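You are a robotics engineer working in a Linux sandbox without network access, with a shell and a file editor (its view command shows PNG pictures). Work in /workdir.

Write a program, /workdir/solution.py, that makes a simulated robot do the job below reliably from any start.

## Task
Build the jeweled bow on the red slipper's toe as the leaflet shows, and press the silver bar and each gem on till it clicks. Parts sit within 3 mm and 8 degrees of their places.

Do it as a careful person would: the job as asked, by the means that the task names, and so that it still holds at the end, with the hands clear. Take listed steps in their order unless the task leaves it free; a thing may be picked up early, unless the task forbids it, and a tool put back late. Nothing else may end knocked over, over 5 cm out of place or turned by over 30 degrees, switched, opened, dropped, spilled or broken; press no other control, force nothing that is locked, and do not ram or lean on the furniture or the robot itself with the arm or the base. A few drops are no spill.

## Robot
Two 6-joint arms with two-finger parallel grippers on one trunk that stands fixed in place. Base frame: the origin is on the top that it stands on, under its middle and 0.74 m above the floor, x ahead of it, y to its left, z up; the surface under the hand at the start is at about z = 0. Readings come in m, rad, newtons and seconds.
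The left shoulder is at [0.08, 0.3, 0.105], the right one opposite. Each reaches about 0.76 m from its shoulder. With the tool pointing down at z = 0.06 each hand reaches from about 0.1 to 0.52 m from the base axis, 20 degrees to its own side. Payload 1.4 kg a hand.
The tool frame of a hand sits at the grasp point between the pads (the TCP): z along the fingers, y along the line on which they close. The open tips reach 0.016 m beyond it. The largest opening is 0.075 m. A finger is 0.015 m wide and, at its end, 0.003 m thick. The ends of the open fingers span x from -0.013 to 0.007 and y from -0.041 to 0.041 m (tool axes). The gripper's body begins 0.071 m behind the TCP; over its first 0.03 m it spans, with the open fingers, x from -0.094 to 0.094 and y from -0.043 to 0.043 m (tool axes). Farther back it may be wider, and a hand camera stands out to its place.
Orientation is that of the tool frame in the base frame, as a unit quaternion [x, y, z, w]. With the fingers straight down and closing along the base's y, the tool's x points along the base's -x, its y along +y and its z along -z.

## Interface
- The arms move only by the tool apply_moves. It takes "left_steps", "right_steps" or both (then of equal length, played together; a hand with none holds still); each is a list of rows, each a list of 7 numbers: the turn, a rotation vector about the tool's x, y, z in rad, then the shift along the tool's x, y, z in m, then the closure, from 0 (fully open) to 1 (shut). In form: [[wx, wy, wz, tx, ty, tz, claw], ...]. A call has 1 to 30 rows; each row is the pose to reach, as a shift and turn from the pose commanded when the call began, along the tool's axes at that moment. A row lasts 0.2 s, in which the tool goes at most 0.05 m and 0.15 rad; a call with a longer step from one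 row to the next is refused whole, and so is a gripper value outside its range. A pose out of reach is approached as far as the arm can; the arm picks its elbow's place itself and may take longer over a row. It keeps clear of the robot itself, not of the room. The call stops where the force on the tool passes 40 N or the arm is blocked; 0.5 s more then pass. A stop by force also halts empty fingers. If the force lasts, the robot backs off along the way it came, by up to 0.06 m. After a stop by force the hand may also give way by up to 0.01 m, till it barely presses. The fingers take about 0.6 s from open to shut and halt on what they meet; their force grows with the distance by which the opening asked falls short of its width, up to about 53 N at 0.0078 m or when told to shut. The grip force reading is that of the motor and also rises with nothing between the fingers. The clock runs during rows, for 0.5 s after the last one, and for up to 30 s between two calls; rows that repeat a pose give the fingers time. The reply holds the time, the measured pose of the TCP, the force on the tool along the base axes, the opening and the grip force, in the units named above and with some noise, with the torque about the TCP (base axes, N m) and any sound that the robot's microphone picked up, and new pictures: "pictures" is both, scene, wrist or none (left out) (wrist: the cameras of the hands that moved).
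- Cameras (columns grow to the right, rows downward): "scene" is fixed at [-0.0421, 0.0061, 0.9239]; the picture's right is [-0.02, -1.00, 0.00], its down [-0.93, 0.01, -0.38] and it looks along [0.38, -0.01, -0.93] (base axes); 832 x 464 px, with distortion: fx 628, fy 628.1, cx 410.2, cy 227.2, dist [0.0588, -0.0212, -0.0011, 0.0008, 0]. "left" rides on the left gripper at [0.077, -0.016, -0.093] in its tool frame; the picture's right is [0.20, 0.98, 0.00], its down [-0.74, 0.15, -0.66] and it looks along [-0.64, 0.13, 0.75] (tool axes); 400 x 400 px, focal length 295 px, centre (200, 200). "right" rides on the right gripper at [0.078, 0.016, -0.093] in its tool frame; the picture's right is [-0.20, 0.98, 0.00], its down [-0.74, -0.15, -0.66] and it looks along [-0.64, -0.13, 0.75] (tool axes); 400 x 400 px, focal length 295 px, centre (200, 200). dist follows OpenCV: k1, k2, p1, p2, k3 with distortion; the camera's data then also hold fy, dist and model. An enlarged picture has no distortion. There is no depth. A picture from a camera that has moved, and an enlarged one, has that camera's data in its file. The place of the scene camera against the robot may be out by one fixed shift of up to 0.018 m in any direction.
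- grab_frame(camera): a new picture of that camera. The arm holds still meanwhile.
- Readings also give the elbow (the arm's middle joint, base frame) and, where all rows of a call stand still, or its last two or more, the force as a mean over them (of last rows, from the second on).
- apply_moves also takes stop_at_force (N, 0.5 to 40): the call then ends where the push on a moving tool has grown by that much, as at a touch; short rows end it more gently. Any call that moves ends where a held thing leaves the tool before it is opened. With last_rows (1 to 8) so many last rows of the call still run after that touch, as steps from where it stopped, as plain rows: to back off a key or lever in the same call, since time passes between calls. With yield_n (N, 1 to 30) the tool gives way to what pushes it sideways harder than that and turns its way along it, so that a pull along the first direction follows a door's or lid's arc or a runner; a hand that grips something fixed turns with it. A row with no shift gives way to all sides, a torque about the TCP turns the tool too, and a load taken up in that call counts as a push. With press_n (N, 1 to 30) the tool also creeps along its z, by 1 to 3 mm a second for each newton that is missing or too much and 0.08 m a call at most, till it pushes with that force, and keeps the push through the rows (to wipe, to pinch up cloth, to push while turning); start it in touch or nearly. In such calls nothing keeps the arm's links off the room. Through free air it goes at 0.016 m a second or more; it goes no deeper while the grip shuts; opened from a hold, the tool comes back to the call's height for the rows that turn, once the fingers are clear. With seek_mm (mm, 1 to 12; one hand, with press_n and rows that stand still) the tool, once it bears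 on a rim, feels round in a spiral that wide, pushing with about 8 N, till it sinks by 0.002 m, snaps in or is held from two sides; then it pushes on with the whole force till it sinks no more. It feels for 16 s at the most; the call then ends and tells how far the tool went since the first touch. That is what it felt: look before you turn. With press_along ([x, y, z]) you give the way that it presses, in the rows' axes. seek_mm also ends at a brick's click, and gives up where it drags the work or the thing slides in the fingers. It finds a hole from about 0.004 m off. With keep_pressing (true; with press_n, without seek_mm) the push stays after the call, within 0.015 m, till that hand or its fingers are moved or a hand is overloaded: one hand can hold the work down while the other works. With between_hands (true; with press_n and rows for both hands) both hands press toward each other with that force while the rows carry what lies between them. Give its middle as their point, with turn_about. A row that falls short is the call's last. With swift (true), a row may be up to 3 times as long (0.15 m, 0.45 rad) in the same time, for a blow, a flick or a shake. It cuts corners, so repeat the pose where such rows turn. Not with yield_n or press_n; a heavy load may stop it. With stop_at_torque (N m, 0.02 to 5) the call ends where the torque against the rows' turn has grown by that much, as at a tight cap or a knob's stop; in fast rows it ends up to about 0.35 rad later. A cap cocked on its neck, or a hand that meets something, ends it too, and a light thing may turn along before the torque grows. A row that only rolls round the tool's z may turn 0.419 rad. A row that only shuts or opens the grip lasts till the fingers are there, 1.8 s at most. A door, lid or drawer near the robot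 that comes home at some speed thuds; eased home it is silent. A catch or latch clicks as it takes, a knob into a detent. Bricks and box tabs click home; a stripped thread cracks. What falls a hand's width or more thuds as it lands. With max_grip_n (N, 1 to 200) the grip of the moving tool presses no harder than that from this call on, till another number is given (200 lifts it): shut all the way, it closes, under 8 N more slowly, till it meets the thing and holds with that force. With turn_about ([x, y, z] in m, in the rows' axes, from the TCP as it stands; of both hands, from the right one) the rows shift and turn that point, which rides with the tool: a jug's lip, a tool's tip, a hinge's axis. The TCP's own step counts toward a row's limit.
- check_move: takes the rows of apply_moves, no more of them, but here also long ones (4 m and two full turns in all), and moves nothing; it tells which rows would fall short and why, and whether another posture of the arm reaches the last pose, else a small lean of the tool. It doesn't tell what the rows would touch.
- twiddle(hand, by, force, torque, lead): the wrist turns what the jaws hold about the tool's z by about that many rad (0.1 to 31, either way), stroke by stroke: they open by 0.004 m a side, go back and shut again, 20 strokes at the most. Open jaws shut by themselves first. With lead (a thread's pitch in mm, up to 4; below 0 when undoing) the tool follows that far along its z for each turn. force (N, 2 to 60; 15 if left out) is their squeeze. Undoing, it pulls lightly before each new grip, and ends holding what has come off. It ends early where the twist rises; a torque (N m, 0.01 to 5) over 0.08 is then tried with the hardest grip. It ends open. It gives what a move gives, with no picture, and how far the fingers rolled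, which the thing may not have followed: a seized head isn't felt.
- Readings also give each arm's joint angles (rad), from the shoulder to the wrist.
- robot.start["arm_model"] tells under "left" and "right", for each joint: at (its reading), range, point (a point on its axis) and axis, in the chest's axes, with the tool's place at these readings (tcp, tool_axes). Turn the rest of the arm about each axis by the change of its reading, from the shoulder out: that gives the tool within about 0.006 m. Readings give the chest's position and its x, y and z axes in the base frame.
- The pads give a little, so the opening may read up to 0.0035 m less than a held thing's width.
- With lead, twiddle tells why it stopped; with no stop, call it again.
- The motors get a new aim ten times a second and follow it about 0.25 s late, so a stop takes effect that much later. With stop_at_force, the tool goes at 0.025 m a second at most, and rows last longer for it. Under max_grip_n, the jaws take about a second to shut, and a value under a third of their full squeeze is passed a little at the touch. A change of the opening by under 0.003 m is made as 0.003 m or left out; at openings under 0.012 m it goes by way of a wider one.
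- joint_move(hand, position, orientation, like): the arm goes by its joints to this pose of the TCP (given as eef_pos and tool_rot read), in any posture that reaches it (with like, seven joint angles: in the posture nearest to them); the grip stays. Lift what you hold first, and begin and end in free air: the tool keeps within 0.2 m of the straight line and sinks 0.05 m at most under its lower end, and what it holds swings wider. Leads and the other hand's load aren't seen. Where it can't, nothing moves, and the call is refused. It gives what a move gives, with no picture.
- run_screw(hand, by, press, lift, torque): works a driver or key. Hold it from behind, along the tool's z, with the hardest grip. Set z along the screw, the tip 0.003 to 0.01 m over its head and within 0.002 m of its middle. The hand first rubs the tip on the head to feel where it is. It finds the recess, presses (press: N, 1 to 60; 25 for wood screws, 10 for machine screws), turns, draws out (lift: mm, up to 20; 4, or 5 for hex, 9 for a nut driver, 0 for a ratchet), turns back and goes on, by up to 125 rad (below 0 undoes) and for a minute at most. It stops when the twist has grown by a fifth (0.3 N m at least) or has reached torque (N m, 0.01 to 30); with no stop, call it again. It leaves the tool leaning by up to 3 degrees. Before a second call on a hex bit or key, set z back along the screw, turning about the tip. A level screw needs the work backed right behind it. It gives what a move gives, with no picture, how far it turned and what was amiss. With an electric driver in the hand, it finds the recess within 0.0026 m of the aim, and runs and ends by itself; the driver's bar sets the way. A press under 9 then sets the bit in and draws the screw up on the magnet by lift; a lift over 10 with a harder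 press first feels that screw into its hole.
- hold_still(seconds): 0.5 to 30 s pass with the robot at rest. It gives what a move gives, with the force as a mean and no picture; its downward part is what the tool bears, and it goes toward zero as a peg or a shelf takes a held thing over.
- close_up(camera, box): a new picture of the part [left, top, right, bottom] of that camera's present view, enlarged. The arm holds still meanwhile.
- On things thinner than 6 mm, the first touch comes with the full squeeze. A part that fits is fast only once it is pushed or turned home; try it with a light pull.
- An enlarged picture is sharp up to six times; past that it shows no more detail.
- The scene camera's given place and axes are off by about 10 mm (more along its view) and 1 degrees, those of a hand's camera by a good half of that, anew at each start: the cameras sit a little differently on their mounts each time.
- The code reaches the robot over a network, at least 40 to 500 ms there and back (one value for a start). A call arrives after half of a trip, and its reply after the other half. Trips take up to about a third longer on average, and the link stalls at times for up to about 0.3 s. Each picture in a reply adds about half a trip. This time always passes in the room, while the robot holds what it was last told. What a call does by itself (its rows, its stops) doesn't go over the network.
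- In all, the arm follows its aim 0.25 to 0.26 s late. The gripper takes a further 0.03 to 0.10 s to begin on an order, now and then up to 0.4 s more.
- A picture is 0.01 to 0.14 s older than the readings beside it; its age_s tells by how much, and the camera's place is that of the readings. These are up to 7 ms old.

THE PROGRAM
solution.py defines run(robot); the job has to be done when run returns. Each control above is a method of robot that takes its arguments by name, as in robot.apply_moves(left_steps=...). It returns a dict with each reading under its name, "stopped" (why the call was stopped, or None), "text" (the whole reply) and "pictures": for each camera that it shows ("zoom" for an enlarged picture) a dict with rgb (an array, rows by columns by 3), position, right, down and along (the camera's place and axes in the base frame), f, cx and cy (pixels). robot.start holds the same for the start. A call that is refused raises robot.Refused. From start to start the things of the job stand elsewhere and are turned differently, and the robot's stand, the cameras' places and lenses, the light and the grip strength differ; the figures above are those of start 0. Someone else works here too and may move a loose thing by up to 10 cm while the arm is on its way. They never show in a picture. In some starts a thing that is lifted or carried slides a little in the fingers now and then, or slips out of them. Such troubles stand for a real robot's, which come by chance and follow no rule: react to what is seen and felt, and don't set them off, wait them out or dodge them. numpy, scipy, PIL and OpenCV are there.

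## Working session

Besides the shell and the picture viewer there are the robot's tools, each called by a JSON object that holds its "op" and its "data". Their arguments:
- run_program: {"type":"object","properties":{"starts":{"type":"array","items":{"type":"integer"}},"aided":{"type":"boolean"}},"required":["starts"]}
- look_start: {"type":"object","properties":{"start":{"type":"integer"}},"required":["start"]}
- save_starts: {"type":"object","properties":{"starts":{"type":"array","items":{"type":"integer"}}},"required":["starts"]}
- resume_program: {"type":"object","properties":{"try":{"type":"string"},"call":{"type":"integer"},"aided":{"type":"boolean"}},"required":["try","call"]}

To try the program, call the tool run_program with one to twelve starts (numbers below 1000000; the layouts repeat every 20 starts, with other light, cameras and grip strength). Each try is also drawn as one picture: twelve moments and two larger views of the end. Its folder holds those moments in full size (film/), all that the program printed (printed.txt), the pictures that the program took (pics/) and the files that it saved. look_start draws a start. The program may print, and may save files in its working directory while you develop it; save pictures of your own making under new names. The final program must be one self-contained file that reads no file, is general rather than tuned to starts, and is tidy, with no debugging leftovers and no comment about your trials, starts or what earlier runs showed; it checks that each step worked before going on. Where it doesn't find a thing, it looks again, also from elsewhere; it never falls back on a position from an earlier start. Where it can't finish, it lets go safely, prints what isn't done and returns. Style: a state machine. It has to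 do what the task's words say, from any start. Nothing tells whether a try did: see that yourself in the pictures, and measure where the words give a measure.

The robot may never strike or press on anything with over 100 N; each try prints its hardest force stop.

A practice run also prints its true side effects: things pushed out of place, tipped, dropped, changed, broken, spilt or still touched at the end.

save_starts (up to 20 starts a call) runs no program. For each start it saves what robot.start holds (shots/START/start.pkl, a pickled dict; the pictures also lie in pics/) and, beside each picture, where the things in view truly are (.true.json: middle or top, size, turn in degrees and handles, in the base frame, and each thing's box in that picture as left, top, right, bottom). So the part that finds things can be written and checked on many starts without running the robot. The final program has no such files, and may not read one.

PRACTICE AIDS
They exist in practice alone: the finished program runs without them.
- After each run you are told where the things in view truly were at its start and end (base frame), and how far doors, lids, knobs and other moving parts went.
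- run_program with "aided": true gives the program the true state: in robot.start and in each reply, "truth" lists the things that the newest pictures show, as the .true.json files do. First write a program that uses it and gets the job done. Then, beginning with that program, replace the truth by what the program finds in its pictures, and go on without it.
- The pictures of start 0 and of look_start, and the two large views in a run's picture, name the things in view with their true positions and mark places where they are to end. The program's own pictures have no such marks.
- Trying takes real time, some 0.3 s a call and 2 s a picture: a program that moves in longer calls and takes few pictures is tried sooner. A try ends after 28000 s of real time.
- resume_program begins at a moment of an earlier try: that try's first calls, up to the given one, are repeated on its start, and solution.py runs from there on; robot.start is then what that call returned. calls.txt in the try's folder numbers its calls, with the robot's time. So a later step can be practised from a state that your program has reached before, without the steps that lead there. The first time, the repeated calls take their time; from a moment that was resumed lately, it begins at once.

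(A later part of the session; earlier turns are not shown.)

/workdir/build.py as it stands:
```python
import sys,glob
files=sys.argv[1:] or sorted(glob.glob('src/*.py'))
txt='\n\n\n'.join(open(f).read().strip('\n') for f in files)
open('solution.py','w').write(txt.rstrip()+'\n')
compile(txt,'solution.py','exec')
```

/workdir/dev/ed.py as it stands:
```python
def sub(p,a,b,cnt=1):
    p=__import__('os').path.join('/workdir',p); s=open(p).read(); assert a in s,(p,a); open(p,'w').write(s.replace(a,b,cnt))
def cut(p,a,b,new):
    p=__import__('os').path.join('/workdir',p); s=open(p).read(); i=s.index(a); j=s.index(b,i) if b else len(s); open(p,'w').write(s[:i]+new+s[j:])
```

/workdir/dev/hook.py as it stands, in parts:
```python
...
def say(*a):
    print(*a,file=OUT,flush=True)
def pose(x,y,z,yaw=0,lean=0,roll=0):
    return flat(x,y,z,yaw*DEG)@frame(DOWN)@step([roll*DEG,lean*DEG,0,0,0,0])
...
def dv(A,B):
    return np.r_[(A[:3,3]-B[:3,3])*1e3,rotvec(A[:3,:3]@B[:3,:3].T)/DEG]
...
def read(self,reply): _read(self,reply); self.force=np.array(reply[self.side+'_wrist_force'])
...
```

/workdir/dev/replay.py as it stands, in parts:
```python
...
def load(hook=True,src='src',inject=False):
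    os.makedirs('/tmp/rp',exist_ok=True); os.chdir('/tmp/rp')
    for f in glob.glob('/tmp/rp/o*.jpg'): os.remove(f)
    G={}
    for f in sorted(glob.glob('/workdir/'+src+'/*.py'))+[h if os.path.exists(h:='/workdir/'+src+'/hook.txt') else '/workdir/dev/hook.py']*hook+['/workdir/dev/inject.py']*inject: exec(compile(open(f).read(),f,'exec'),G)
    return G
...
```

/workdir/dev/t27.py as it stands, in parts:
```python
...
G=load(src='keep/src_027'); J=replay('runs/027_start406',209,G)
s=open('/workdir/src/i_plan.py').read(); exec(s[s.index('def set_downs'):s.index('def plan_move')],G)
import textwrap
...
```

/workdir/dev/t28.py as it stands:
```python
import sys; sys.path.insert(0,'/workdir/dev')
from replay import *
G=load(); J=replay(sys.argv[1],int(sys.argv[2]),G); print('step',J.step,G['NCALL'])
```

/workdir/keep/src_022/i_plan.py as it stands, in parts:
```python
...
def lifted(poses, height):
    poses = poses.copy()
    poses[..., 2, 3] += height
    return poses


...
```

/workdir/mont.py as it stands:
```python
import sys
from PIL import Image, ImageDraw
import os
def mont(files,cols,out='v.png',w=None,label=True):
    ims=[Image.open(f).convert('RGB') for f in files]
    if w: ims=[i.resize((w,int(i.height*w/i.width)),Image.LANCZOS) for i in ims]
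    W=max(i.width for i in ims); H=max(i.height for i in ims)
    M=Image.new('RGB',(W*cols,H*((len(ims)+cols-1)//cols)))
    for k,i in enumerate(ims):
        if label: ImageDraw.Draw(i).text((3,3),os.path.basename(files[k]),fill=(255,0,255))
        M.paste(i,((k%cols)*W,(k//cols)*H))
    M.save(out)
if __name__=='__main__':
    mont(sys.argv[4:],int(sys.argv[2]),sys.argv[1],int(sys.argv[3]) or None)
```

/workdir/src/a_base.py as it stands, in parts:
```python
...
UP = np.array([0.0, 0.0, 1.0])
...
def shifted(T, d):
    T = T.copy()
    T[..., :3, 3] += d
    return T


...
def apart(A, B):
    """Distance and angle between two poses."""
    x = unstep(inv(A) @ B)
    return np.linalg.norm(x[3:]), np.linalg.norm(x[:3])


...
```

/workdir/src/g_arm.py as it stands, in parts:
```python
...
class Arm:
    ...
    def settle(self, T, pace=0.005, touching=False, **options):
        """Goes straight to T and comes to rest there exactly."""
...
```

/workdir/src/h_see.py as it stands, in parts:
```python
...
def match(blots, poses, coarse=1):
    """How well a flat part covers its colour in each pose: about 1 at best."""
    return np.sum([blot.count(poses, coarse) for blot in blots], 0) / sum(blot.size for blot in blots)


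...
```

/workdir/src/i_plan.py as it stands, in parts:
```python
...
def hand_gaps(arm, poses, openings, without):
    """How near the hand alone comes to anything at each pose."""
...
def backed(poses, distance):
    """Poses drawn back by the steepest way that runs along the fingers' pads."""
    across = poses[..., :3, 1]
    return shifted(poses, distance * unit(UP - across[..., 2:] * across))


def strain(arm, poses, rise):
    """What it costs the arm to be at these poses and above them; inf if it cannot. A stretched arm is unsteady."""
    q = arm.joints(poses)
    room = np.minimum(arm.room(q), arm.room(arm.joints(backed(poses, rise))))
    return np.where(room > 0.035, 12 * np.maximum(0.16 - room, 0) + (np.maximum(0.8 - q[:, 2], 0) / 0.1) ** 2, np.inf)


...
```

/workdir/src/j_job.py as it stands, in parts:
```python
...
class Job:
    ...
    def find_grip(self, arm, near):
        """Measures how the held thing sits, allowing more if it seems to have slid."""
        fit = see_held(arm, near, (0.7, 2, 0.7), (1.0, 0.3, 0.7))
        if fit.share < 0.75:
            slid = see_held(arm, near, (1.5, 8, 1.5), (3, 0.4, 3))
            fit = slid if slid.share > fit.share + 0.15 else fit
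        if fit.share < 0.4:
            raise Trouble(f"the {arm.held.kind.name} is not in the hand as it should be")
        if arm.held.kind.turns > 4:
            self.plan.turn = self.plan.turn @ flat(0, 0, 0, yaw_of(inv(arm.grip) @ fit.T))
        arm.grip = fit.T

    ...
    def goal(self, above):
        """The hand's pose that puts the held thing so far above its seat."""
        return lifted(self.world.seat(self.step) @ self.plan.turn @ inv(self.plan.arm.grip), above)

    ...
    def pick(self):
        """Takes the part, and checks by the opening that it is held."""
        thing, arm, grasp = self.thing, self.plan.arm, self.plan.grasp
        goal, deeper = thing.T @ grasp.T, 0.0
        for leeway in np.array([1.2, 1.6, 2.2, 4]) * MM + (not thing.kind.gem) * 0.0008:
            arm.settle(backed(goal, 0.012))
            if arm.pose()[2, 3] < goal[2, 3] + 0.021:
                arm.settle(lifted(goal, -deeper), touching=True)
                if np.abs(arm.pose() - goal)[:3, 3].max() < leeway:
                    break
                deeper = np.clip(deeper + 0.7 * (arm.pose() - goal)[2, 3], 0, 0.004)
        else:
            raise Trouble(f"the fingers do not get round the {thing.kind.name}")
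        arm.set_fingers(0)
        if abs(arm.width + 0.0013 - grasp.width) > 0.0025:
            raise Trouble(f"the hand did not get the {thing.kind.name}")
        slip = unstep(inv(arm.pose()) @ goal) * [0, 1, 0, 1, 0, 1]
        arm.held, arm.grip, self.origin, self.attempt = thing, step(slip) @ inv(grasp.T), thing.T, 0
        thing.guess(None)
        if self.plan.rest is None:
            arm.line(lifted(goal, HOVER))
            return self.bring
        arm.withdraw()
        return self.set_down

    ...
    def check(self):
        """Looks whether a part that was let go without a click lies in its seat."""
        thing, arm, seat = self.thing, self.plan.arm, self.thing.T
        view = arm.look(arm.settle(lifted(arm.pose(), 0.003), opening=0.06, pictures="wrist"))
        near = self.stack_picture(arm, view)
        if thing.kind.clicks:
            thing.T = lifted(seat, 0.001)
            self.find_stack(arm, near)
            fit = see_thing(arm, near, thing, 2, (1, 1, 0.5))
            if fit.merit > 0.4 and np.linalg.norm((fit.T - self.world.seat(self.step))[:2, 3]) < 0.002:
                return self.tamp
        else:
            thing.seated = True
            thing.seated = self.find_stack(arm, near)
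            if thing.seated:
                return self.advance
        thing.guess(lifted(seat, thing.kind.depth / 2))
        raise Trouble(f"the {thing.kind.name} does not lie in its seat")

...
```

```bash
cd /workdir && grep -h 'held o' runs/03[6-9]_*/trace.txt | awk '{print int($3*10)/10}' | sort | uniq -c; grep 'held o' runs/03[6-9]_*/trace.txt | awk '$4<0.66{print}' | cut -c1-140; python3 mont.py /tmp/m.png 3 420 runs/039_start608/o059_look.jpg runs/039_start608/o060_held.jpg runs/039_start608/o061_held.jpg
```

```text
      1 0.2
      2 0.3
      6 0.4
     14 0.5
     56 0.6
    119 0.7
    176 0.8
    145 0.9
runs/036_start419/trace.txt:   held o050 0.55 72 moved [-0.32  0.1  -0.11 -0.03 -0.29 -0.12] at [-0.25  0.1  21.1 ]
runs/036_start419/trace.txt:   held o051 0.54 57 moved [-1.69  0.29  1.12  0.99 -9.28 -0.66] at [-1.61  0.29 22.33]
runs/037_start501/trace.txt:   held o040 0.62 82 moved [-0.43  0.08 -0.01 -0.41  0.2  -0.59] at [-0.25  0.08 21.12]
runs/037_start501/trace.txt:   held o041 0.62 81 moved [-0.46  0.14  0.02 -1.01  0.21 -0.92] at [-0.28  0.14 21.14]
runs/037_start503/trace.txt:   held o020 0.58 102 moved [ 0.49 -0.36 -0.82  0.54  0.21 -0.13] at [ 1.06 -0.36 15.49]
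runs/037_start503/trace.txt:   held o021 0.57 98 moved [ 0.74 -0.5  -1.31  1.22  0.49 -0.12] at [ 1.31 -0.5  15.  ]
runs/037_start505/trace.txt:   held o065 0.62 76 moved [0.12 0.18 0.07 0.18 3.13 1.08] at [-0.23  0.18 21.06]
runs/037_start505/trace.txt:   held o066 0.60 73 moved [ 1.15 -0.06 -1.3   0.28  5.47 -0.36] at [ 0.8  -0.06 19.69]
runs/037_start506/trace.txt:   held o059 0.56 64 moved [-0.71  0.11  0.22 -0.07  2.83 -0.67] at [-0.67  0.11 21.74]
runs/037_start508/trace.txt:   held o075 0.56 71 moved [ -0.25   0.22  -0.19   0.08 -14.66  -1.58] at [ 0.41  0.22 20.85]
runs/037_start512/trace.txt:   held o020 0.63 111 moved [ 0.58 -0.28  0.55 -0.14 -1.47  0.15] at [-0.31 -0.28 17.22]
runs/037_start512/trace.txt:   held o021 0.60 94 moved [-0.12 -0.1   0.34 -0.27 -0.56  0.  ] at [-1.   -0.1  17.01]
runs/037_start513/trace.txt:   held o071 0.65 79 moved [-0.21  0.04 -0.06  0.43  3.94  3.11] at [-0.92  0.04 20.37]
runs/037_start515/trace.txt:   held o020 0.62 92 moved [ 0.79 -0.3   0.4  -0.04  0.52  0.32] at [ 0.2  -0.3  17.84]
runs/037_start515/trace.txt:   held o021 0.59 89 moved [-0.22 -0.24  2.86 -0.19 -1.63 -0.03] at [-0.8  -0.24 20.3 ]
runs/037_start516/trace.txt:   held o056 0.59 86 moved [ 0.57  0.05  0.05  0.16  4.53 -0.14] at [ 1.2   0.05 20.81]
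runs/037_start516/trace.txt:   held o057 0.50 65 moved [ 0.17  0.12  0.59 -0.47  4.39  0.44] at [ 0.8   0.12 21.36]
runs/038_start503/trace.txt:   held o041 0.61 98 moved [0.61 0.   0.56 0.24 1.71 0.55] at [ 0.67  0.   21.  ]
runs/038_start503/trace.txt:   held o042 0.58 89 moved [0.14 0.08 1.34 0.4  2.34 0.77] at [ 0.2   0.08 21.78]
runs/038_start507/trace.txt:   held o046 0.58 90 moved [ 0.36  0.03  0.27 -0.16  1.14 -0.85] at [ 1.71  0.03 22.42]
runs/038_start507/trace.txt:   held o047 0.30 38 moved [  3.73   0.01  -1.28   0.32  22.25 -15.79] at [ 5.08  0.01 20.87]
runs/038_start509/trace.txt:   held o020 0.64 95 moved [ 1.5  -0.13  0.12 -0.03 -0.09 -0.32] at [ 2.31 -0.13 17.34]
runs/038_start509/trace.txt:   held o021 0.65 99 moved [ 1.7  -0.45  0.25  0.03 -0.42  0.03] at [ 2.51 -0.45 17.47]
runs/038_start509/trace.txt:   held o042 0.62 93 moved [ 0.8   0.24 -0.24  0.01  2.23  5.8 ] at [ 0.67  0.24 20.3 ]
runs/038_start509/trace.txt:   held o053 0.63 96 moved [ 0.38  0.18 -0.13  0.07  0.03  6.8 ] at [-0.42  0.18 21.38]
runs/038_start509/trace.txt:   held o062 0.61 87 moved [ 0.19 -0.4  -0.43  2.59 10.57  1.27] at [ 1.26 -0.4  20.92]
runs/038_start514/trace.txt:   held o020 0.65 109 moved [ 0.02 -0.14 -0.3   0.21  0.48  0.26] at [ 0.3  -0.14 16.3 ]
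runs/038_start514/trace.txt:   held o021 0.64 106 moved [ 0.53 -0.08 -1.46  0.06  1.32 -0.06] at [ 0.81 -0.08 15.15]
runs/038_start514/trace.txt:   held o040 0.65 103 moved [-0.46  0.16 -0.33 -0.31 -0.06 -0.14] at [-0.04  0.16 21.26]
runs/038_start517/trace.txt:   held o020 0.63 120 moved [-1.37 -0.41 -0.57 -0.28  0.63  0.06] at [-0.37 -0.41 17.11]
runs/038_start517/trace.txt:   held o021 0.65 125 moved [-1.32 -0.39 -0.64 -0.69  0.72  0.04] at [-0.32 -0.39 17.03]
runs/038_start517/trace.txt:   held o051 0.60 93 moved [-0.27  0.1   0.26 -0.08  0.83  2.71] at [-0.57  0.1  20.96]
runs/038_start603/trace.txt:   held o020 0.61 105 moved [-0.48 -0.1  -0.78  0.29  0.63 -0.16] at [-1.54 -0.1  16.61]
runs/038_start603/trace.txt:   held o021 0.61 106 moved [ 0.64 -0.1  -1.81  0.51  0.68 -0.37] at [-0.42 -0.1  15.58]
runs/038_start604/trace.txt:   held o068 0.61 70 moved [ -0.17   0.07  -1.22   1.3  -11.66  -2.35] at [ 0.31  0.07 19.39]
runs/039_start601/trace.txt:   held o049 0.63 81 moved [-0.18  0.03  0.06  0.01  0.24 -0.98] at [ 0.02  0.03 20.65]
runs/039_start601/trace.txt:   held o050 0.65 81 moved [-0.41  0.06  0.45  0.24  0.38 -0.9 ] at [-0.2   0.06 21.04]
runs/039_start602/trace.txt:   held o062 0.51 62 moved [0.06 0.08 0.01 0.24 2.7  2.15] at [ 0.    0.08 21.5 ]
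runs/039_start602/trace.txt:   held o063 0.43 49 moved [ 0.38  0.28 -1.   -0.61  0.26 -2.31] at [ 0.32  0.28 20.49]
runs/039_start605/trace.txt:   held o116 0.47 54 moved [-0.18  0.12 -0.26 -0.4  -0.32 -0.02] at [-0.26  0.12 20.54]
runs/039_start605/trace.txt:   held o117 0.36 31 moved [ -5.12  -0.29   0.85  -0.71 -19.36   4.71] at [-5.2  -0.29 21.66]
runs/039_start608/trace.txt:   held o020 0.46 81 moved [-0.1  -0.24 -0.89 -0.1   0.27 -0.05] at [ 0.31 -0.24 15.82]
runs/039_start608/trace.txt:   held o021 0.43 78 moved [ 0.22 -0.36 -1.2  -0.64  0.29  0.05] at [ 0.63 -0.36 15.51]
runs/039_start608/trace.txt:   held o060 0.45 51 moved [-0.64  0.12 -0.86  0.93 -1.01 -3.28] at [-1.62  0.12 19.3 ]
runs/039_start608/trace.txt:   held o061 0.48 54 moved [ -1.89   0.48   2.54   0.18   7.78 -11.55] at [-2.87  0.48 22.7 ]
runs/039_start608/trace.txt:   held o074 0.58 80 moved [ 0.3   0.1   0.16 -0.37 -0.22  2.11] at [-0.09  0.1  21.19]
runs/039_start608/trace.txt:   held o075 0.56 78 moved [ 0.12  0.22  0.31 -1.25 -0.61  2.46] at [-0.27  0.22 21.34]
runs/039_start613/trace.txt:   held o083 0.60 76 moved [-0.21  0.18  1.   -0.5   8.16 -1.06] at [-0.15  0.18 22.22]
runs/039_start616/trace.txt:   held o045 0.65 98 moved [-0.31  0.17 -0.21 -0.71 -0.37 -0.23] at [-0.11  0.17 20.18]
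runs/039_start616/trace.txt:   held o046 0.24 27 moved [ 0.62  0.2  -0.13 -1.56 -2.06 -2.68] at [ 0.82  0.2  20.27]
```

View /tmp/m.png

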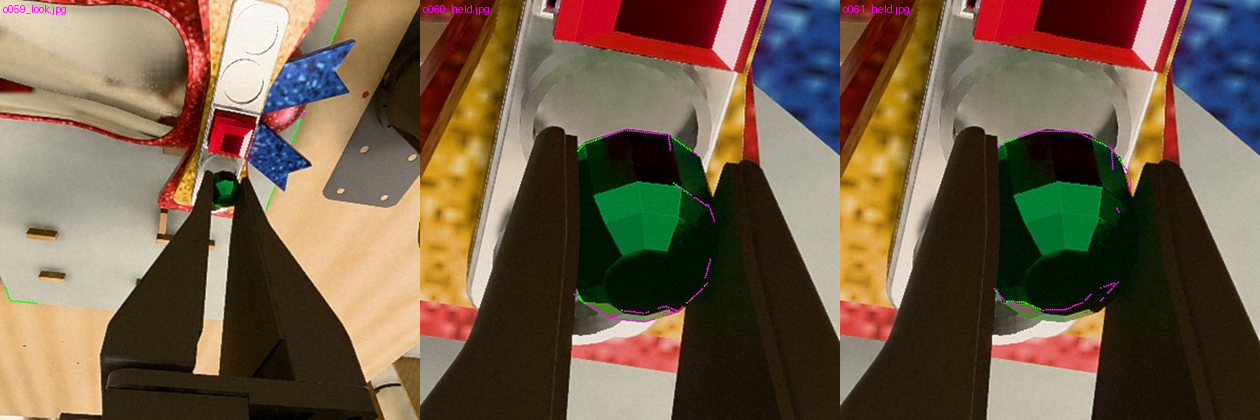

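```bash
cd /workdir && cat > dev/t41.py <<'E'
import glob,re,collections,sys,numpy as np
D=collections.defaultdict(list)
for f in sorted(sum((glob.glob('/workdir/runs/%s_*/trace.txt'%r) for r in sys.argv[1:]),[])):
    run=f.split('/')[-2].replace('_start','/'); state=None; cur={}
    def flush():
        for k,v in cur.items(): D[k].append((max(v)[0],max(v)[1],run))
        cur.clear()
    for l in open(f):
        m=re.match(r'([A-Z_]+) step (\d)',l)
        if m: flush(); state=m[1]; st=int(m[2]); name=['ribbon','large','small','bar','red','green','green','blue','blue','-'][st]; continue
        m=re.match(r'\s+(look|thing|held|stack) (o\d+) [a-z ]*([\d.]+) (\d+)',l)
        if m:
            s,n=float(m[3]),int(m[4]); v=s if m[1] in('held','look') or (m[1]=='thing' and st>3 and state!='CHECK') else s-12/max(n,1)
            cur.setdefault((state,m[1],name if m[1]!='look' else ''),[]).append((v,m[2]))
    flush()
for k in sorted(D):
    v=sorted(D[k]); print('%-26s n%4d med %.2f low:'%(' '.join(k),len(v),v[len(v)//2][0]),'  '.join('%.2f %s %s'%(a,c,b) for a,b,c in v[:3]))
E
python3 dev/t41.py 027 028 036 037 038 039
```

```text
ALIGN held bar             n  65 med 0.91 low: 0.80 038/502 o027  0.81 027/405 o026  0.82 038/603 o027
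ALIGN held blue            n 130 med 0.86 low: 0.47 039/605 o116  0.51 039/602 o062  0.58 027/400 o064
ALIGN held green           n 131 med 0.75 low: 0.48 039/608 o061  0.51 028/402 o043  0.53 027/411 o048
ALIGN held large           n  65 med 0.86 low: 0.68 027/402 o014  0.71 036/402 o015  0.75 027/404 o014
ALIGN held red             n  65 med 0.91 low: 0.83 038/603 o035  0.85 039/612 o033  0.85 039/611 o037
ALIGN held ribbon          n  66 med 0.86 low: 0.75 028/419 o046  0.76 037/516 o009  0.77 027/411 o008
ALIGN held small           n  65 med 0.84 low: 0.46 039/608 o020  0.58 037/503 o020  0.61 027/408 o020
ALIGN look                 n 587 med 0.97 low: 0.40 028/419 o045  0.73 028/400 o053  0.75 027/400 o034
ALIGN stack bar            n  65 med 0.77 low: 0.50 036/1099 o028  0.50 037/515 o031  0.50 039/605 o029
ALIGN stack blue           n 130 med 0.70 low: 0.51 039/618 o057  0.52 036/1027 o062  0.53 039/611 o061
ALIGN stack green          n 131 med 0.76 low: 0.51 038/517 o043  0.52 038/510 o043  0.53 028/410 o058
ALIGN stack red            n  65 med 0.85 low: 0.69 036/1002 o034  0.70 039/613 o036  0.70 039/615 o054
APPROACH look              n 710 med 0.98 low: 0.47 039/605 o023  0.52 028/400 o051  0.54 028/400 o019
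APPROACH thing bar         n  69 med 0.78 low: 0.62 028/400 o026  0.62 038/517 o025  0.63 039/612 o024
APPROACH thing blue        n 193 med 0.96 low: 0.82 027/400 o073  0.83 027/400 o071  0.83 027/400 o075
APPROACH thing green       n 143 med 0.91 low: 0.56 027/406 o056  0.70 027/406 o050  0.76 027/402 o055
APPROACH thing large       n  65 med 0.90 low: 0.84 028/402 o012  0.84 036/402 o012  0.84 027/402 o012
APPROACH thing red         n 100 med 0.99 low: 0.60 027/404 o032  0.60 027/404 o036  0.84 038/604 o037
APPROACH thing ribbon      n  67 med 0.77 low: 0.42 028/419 o034  0.66 037/516 o006  0.69 038/517 o006
APPROACH thing small       n  67 med 0.93 low: 0.58 028/417 o018  0.62 038/517 o018  0.71 039/617 o018
CHECK look                 n 208 med 0.96 low: 0.37 028/419 o047  0.52 039/605 o015  0.56 028/400 o059
CHECK stack blue           n   1 med 0.65 low: 0.65 027/404 o092
CHECK stack green          n   8 med 0.79 low: 0.58 038/510 o051  0.65 039/605 o050  0.67 038/519 o055
CHECK stack large          n  65 med 0.86 low: 0.72 037/500 o016  0.72 039/605 o016  0.77 038/600 o016
CHECK stack red            n   3 med 0.88 low: 0.80 037/508 o057  0.88 027/400 o041  0.89 028/400 o060
CHECK stack ribbon         n  66 med 0.80 low: -0.84 028/419 o050  0.62 027/406 o010  0.65 028/406 o010
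CHECK stack small          n  65 med 0.81 low: 0.59 039/608 o024  0.63 027/408 o023  0.64 038/517 o023
CHECK thing blue           n   1 med 0.62 low: 0.62 027/404 o093
CHECK thing green          n   8 med 0.61 low: 0.44 028/413 o050  0.54 038/519 o056  0.57 036/1099 o072
CHECK thing red            n   3 med 0.57 low: 0.46 028/400 o061  0.57 027/400 o042  0.69 037/508 o058
EXAMINE held blue          n   8 med 0.75 low: 0.53 028/416 o068  0.56 028/416 o073  0.62 028/416 o099
EXAMINE held green         n   5 med 0.81 low: 0.63 027/402 o045  0.75 028/413 o046  0.81 028/402 o060
EXAMINE held red           n   4 med 0.86 low: 0.81 028/410 o046  0.82 028/402 o036  0.86 027/400 o038
EXAMINE look               n  31 med 0.97 low: 0.73 027/400 o037  0.79 028/400 o056  0.87 027/404 o088
EXAMINE stack blue         n  11 med 0.79 low: 0.56 039/618 o061  0.62 027/408 o080  0.64 027/404 o090
EXAMINE stack green        n  14 med 0.73 low: 0.46 038/510 o047  0.56 037/501 o046  0.61 039/605 o048
EXAMINE stack red          n   6 med 0.88 low: 0.78 027/400 o039  0.82 037/508 o055  0.87 028/400 o058
INSPECT look               n  66 med 1.00 low: 0.39 028/419 o001  0.89 039/605 o003  0.96 027/410 o003
INSPECT stack ribbon       n  65 med 0.89 low: 0.75 037/501 o004  0.76 036/419 o004  0.76 039/601 o004
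LOCATE look                n 457 med 0.98 low: 0.34 028/419 o065  0.38 028/419 o057  0.38 028/419 o067
LOCATE thing bar           n   4 med 0.89 low: 0.63 028/400 o030  0.68 028/400 o036  0.89 038/604 o028
LOCATE thing blue          n 200 med 0.96 low: 0.21 037/503 o052  0.23 037/503 o070  0.24 037/503 o060
LOCATE thing green         n 144 med 0.90 low: 0.78 027/400 o045  0.79 039/617 o039  0.80 038/603 o045
LOCATE thing red           n  99 med 0.99 low: 0.00 036/1099 o034  0.02 027/410 o035  0.49 039/616 o029
LOCATE thing ribbon        n   8 med 0.83 low: 0.78 028/419 o062  0.78 028/419 o070  0.81 028/419 o041
SEARCH look                n  88 med 1.00 low: 0.93 036/1099 o038  0.93 027/403 o063  0.94 027/410 o043
SET_DOWN held bar          n   1 med 0.85 low: 0.85 028/400 o040
SET_DOWN held blue         n  57 med 0.90 low: 0.72 028/416 o090  0.82 037/512 o059  0.82 027/406 o077
SET_DOWN held green        n   9 med 0.93 low: 0.88 028/415 o065  0.89 039/605 o060  0.89 039/615 o081
SET_DOWN held red          n  30 med 0.95 low: 0.74 027/408 o040  0.86 037/508 o046  0.88 037/508 o034
SET_DOWN held ribbon       n   1 med 0.73 low: 0.73 028/419 o036
SET_DOWN look              n  98 med 0.98 low: 0.70 028/419 o035  0.75 027/412 o057  0.76 028/401 o078
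TAMP look                  n  12 med 0.98 low: 0.67 027/400 o043  0.69 028/400 o062  0.70 039/605 o052
THINK look                 n  13 med 0.99 low: 0.96 027/405 o078  0.97 039/605 o080  0.98 027/412 o053
```

```bash
cd /workdir && python3 mont.py /tmp/m.png 3 420 runs/039_start608/o020_held.jpg runs/039_start605/o116_held.jpg runs/039_start602/o062_held.jpg runs/039_start605/o023_look.jpg runs/028_start413/o050_thing.jpg runs/039_start605/o029_stack.jpg
```

```text
(no output)
```

View /tmp/m.png

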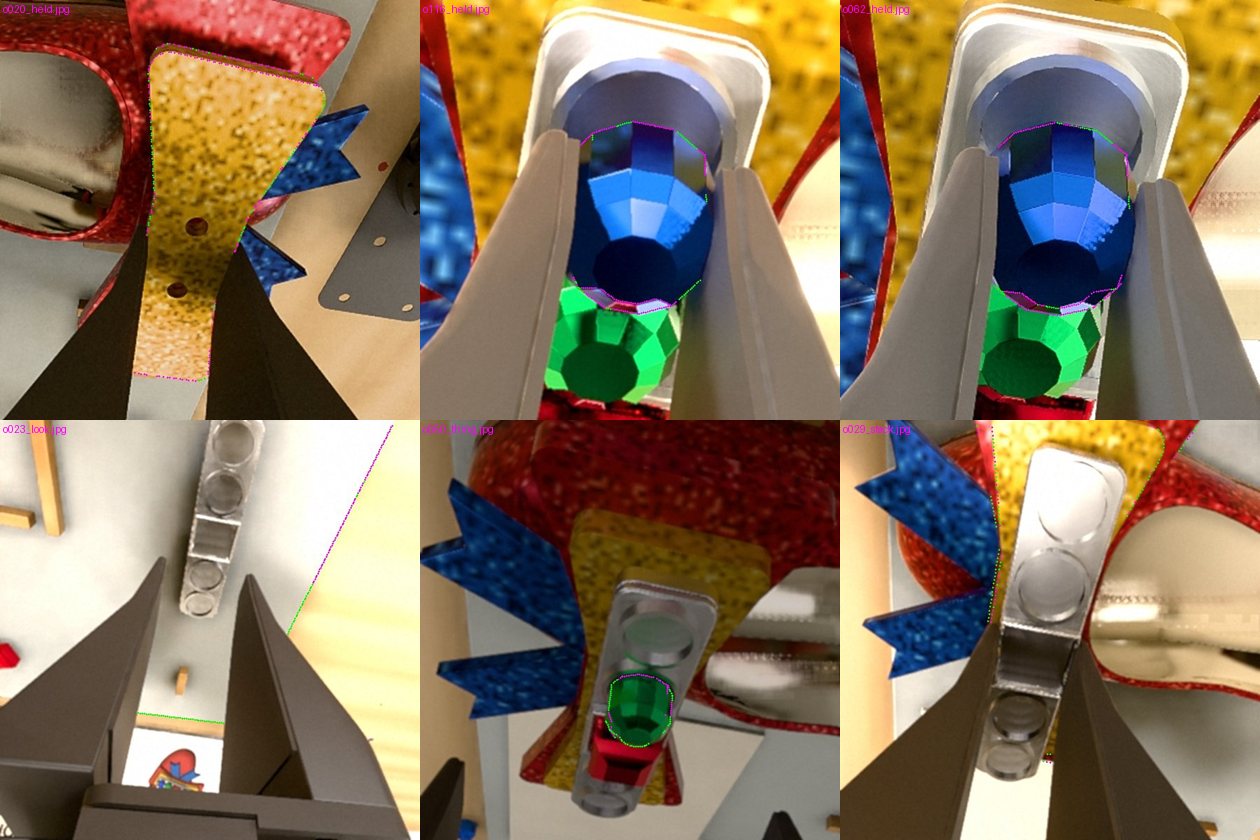

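```bash
cd /workdir && python3 - <<'E'
exec(open('/workdir/dev/ed.py').read())
J='src/j_job.py'
sub(J,'''        """Measures how the held thing sits, allowing more if it seems to have slid."""''','''        """Measures how the held thing sits, allowing more if it seems to have slid. Glare may hide much
        of its outline, so less is asked once it has been taken anew."""''')
sub(J,'if fit.share < 0.4:','if fit.share < 0.35 - 0.1 * self.setbacks:')
sub(J,'if fit.merit > 0.4 and np','if fit.merit > 0.25 and np')
sub(J,'''            arm.settle(backed(goal, 0.012))
            if arm.pose()[2, 3] < goal[2, 3] + 0.021:
                arm.settle(lifted(goal, -deeper), touching=True)
                if np.abs(arm.pose() - goal)[:3, 3].max() < leeway:
                    break''','''            aim = shunning(arm, goal, grasp.opening, thing, leeway + 0.0008)
            arm.settle(backed(aim, 0.012))
            if arm.pose()[2, 3] < goal[2, 3] + 0.021:
                arm.settle(lifted(aim, -deeper), touching=True)
                if np.abs(arm.pose() - aim)[:3, 3].max() < leeway:
                    break''')
sub('src/i_plan.py','def strain(','''def shunning(arm, T, opening, thing, gap):
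    """The pose T for taking a thing, moved a little along the pads if other things are nearer than `gap`."""
    shifts = np.outer(np.linspace(-0.002, 0.002, 9), np.cross(T[:3, 1], UP))
    poses = shifted(np.array([T] * len(shifts)), shifts)
    gaps = hand_gaps(arm, backed(poses, 0.004), [opening] * len(poses), [thing])
    return poses[np.argmax(np.minimum(gaps, gap) - 0.4 * np.linalg.norm(shifts, axis=1))]


def strain(''')
open('dev/hook.py','a').write('''_shunning=shunning
def shunning(arm,T,*a):
    P=_shunning(arm,T,*a)
    if apart(P,T)[0]>1e-5: say('   shun',dv(P,T)[:3])
    return P
''')
E
for r in 039_start605 039_start615 039_start613 039_start608; do python3 dev/t28.py runs/$r 999 | tail -1; grep -B3 shun /tmp/rp/trace.txt | grep -E 'shun|PICK' | head -20; done
```

```text
step 9 [329]
PICK step 7 #200 t 462
   shun [-2.   -0.11  0.  ]
   shun [-2.   -0.11  0.  ]
   shun [-2.   -0.11  0.  ]
   shun [-2.   -0.11  0.  ]
PICK step 7 #217 t 515
   shun [-2.  -0.1  0. ]
   shun [-2.  -0.1  0. ]
   shun [-2.  -0.1  0. ]
   shun [-2.  -0.1  0. ]
PICK step 7 #238 t 578
   shun [-1.5  -0.09  0.  ]
   shun [-2.   -0.12  0.  ]
   shun [-2.   -0.12  0.  ]
   shun [-2.   -0.12  0.  ]
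step 8 [260]
PICK step 4 #88 t 216
   shun [ 0.5  -0.03  0.  ]
   shun [ 1.   -0.05  0.  ]
   shun [ 2.  -0.1  0. ]
step 9 [256]
step 9 [248]
```

```bash
cd /workdir && python3 build.py src/*.py dev/hook.py
```

```text
(no output)
```

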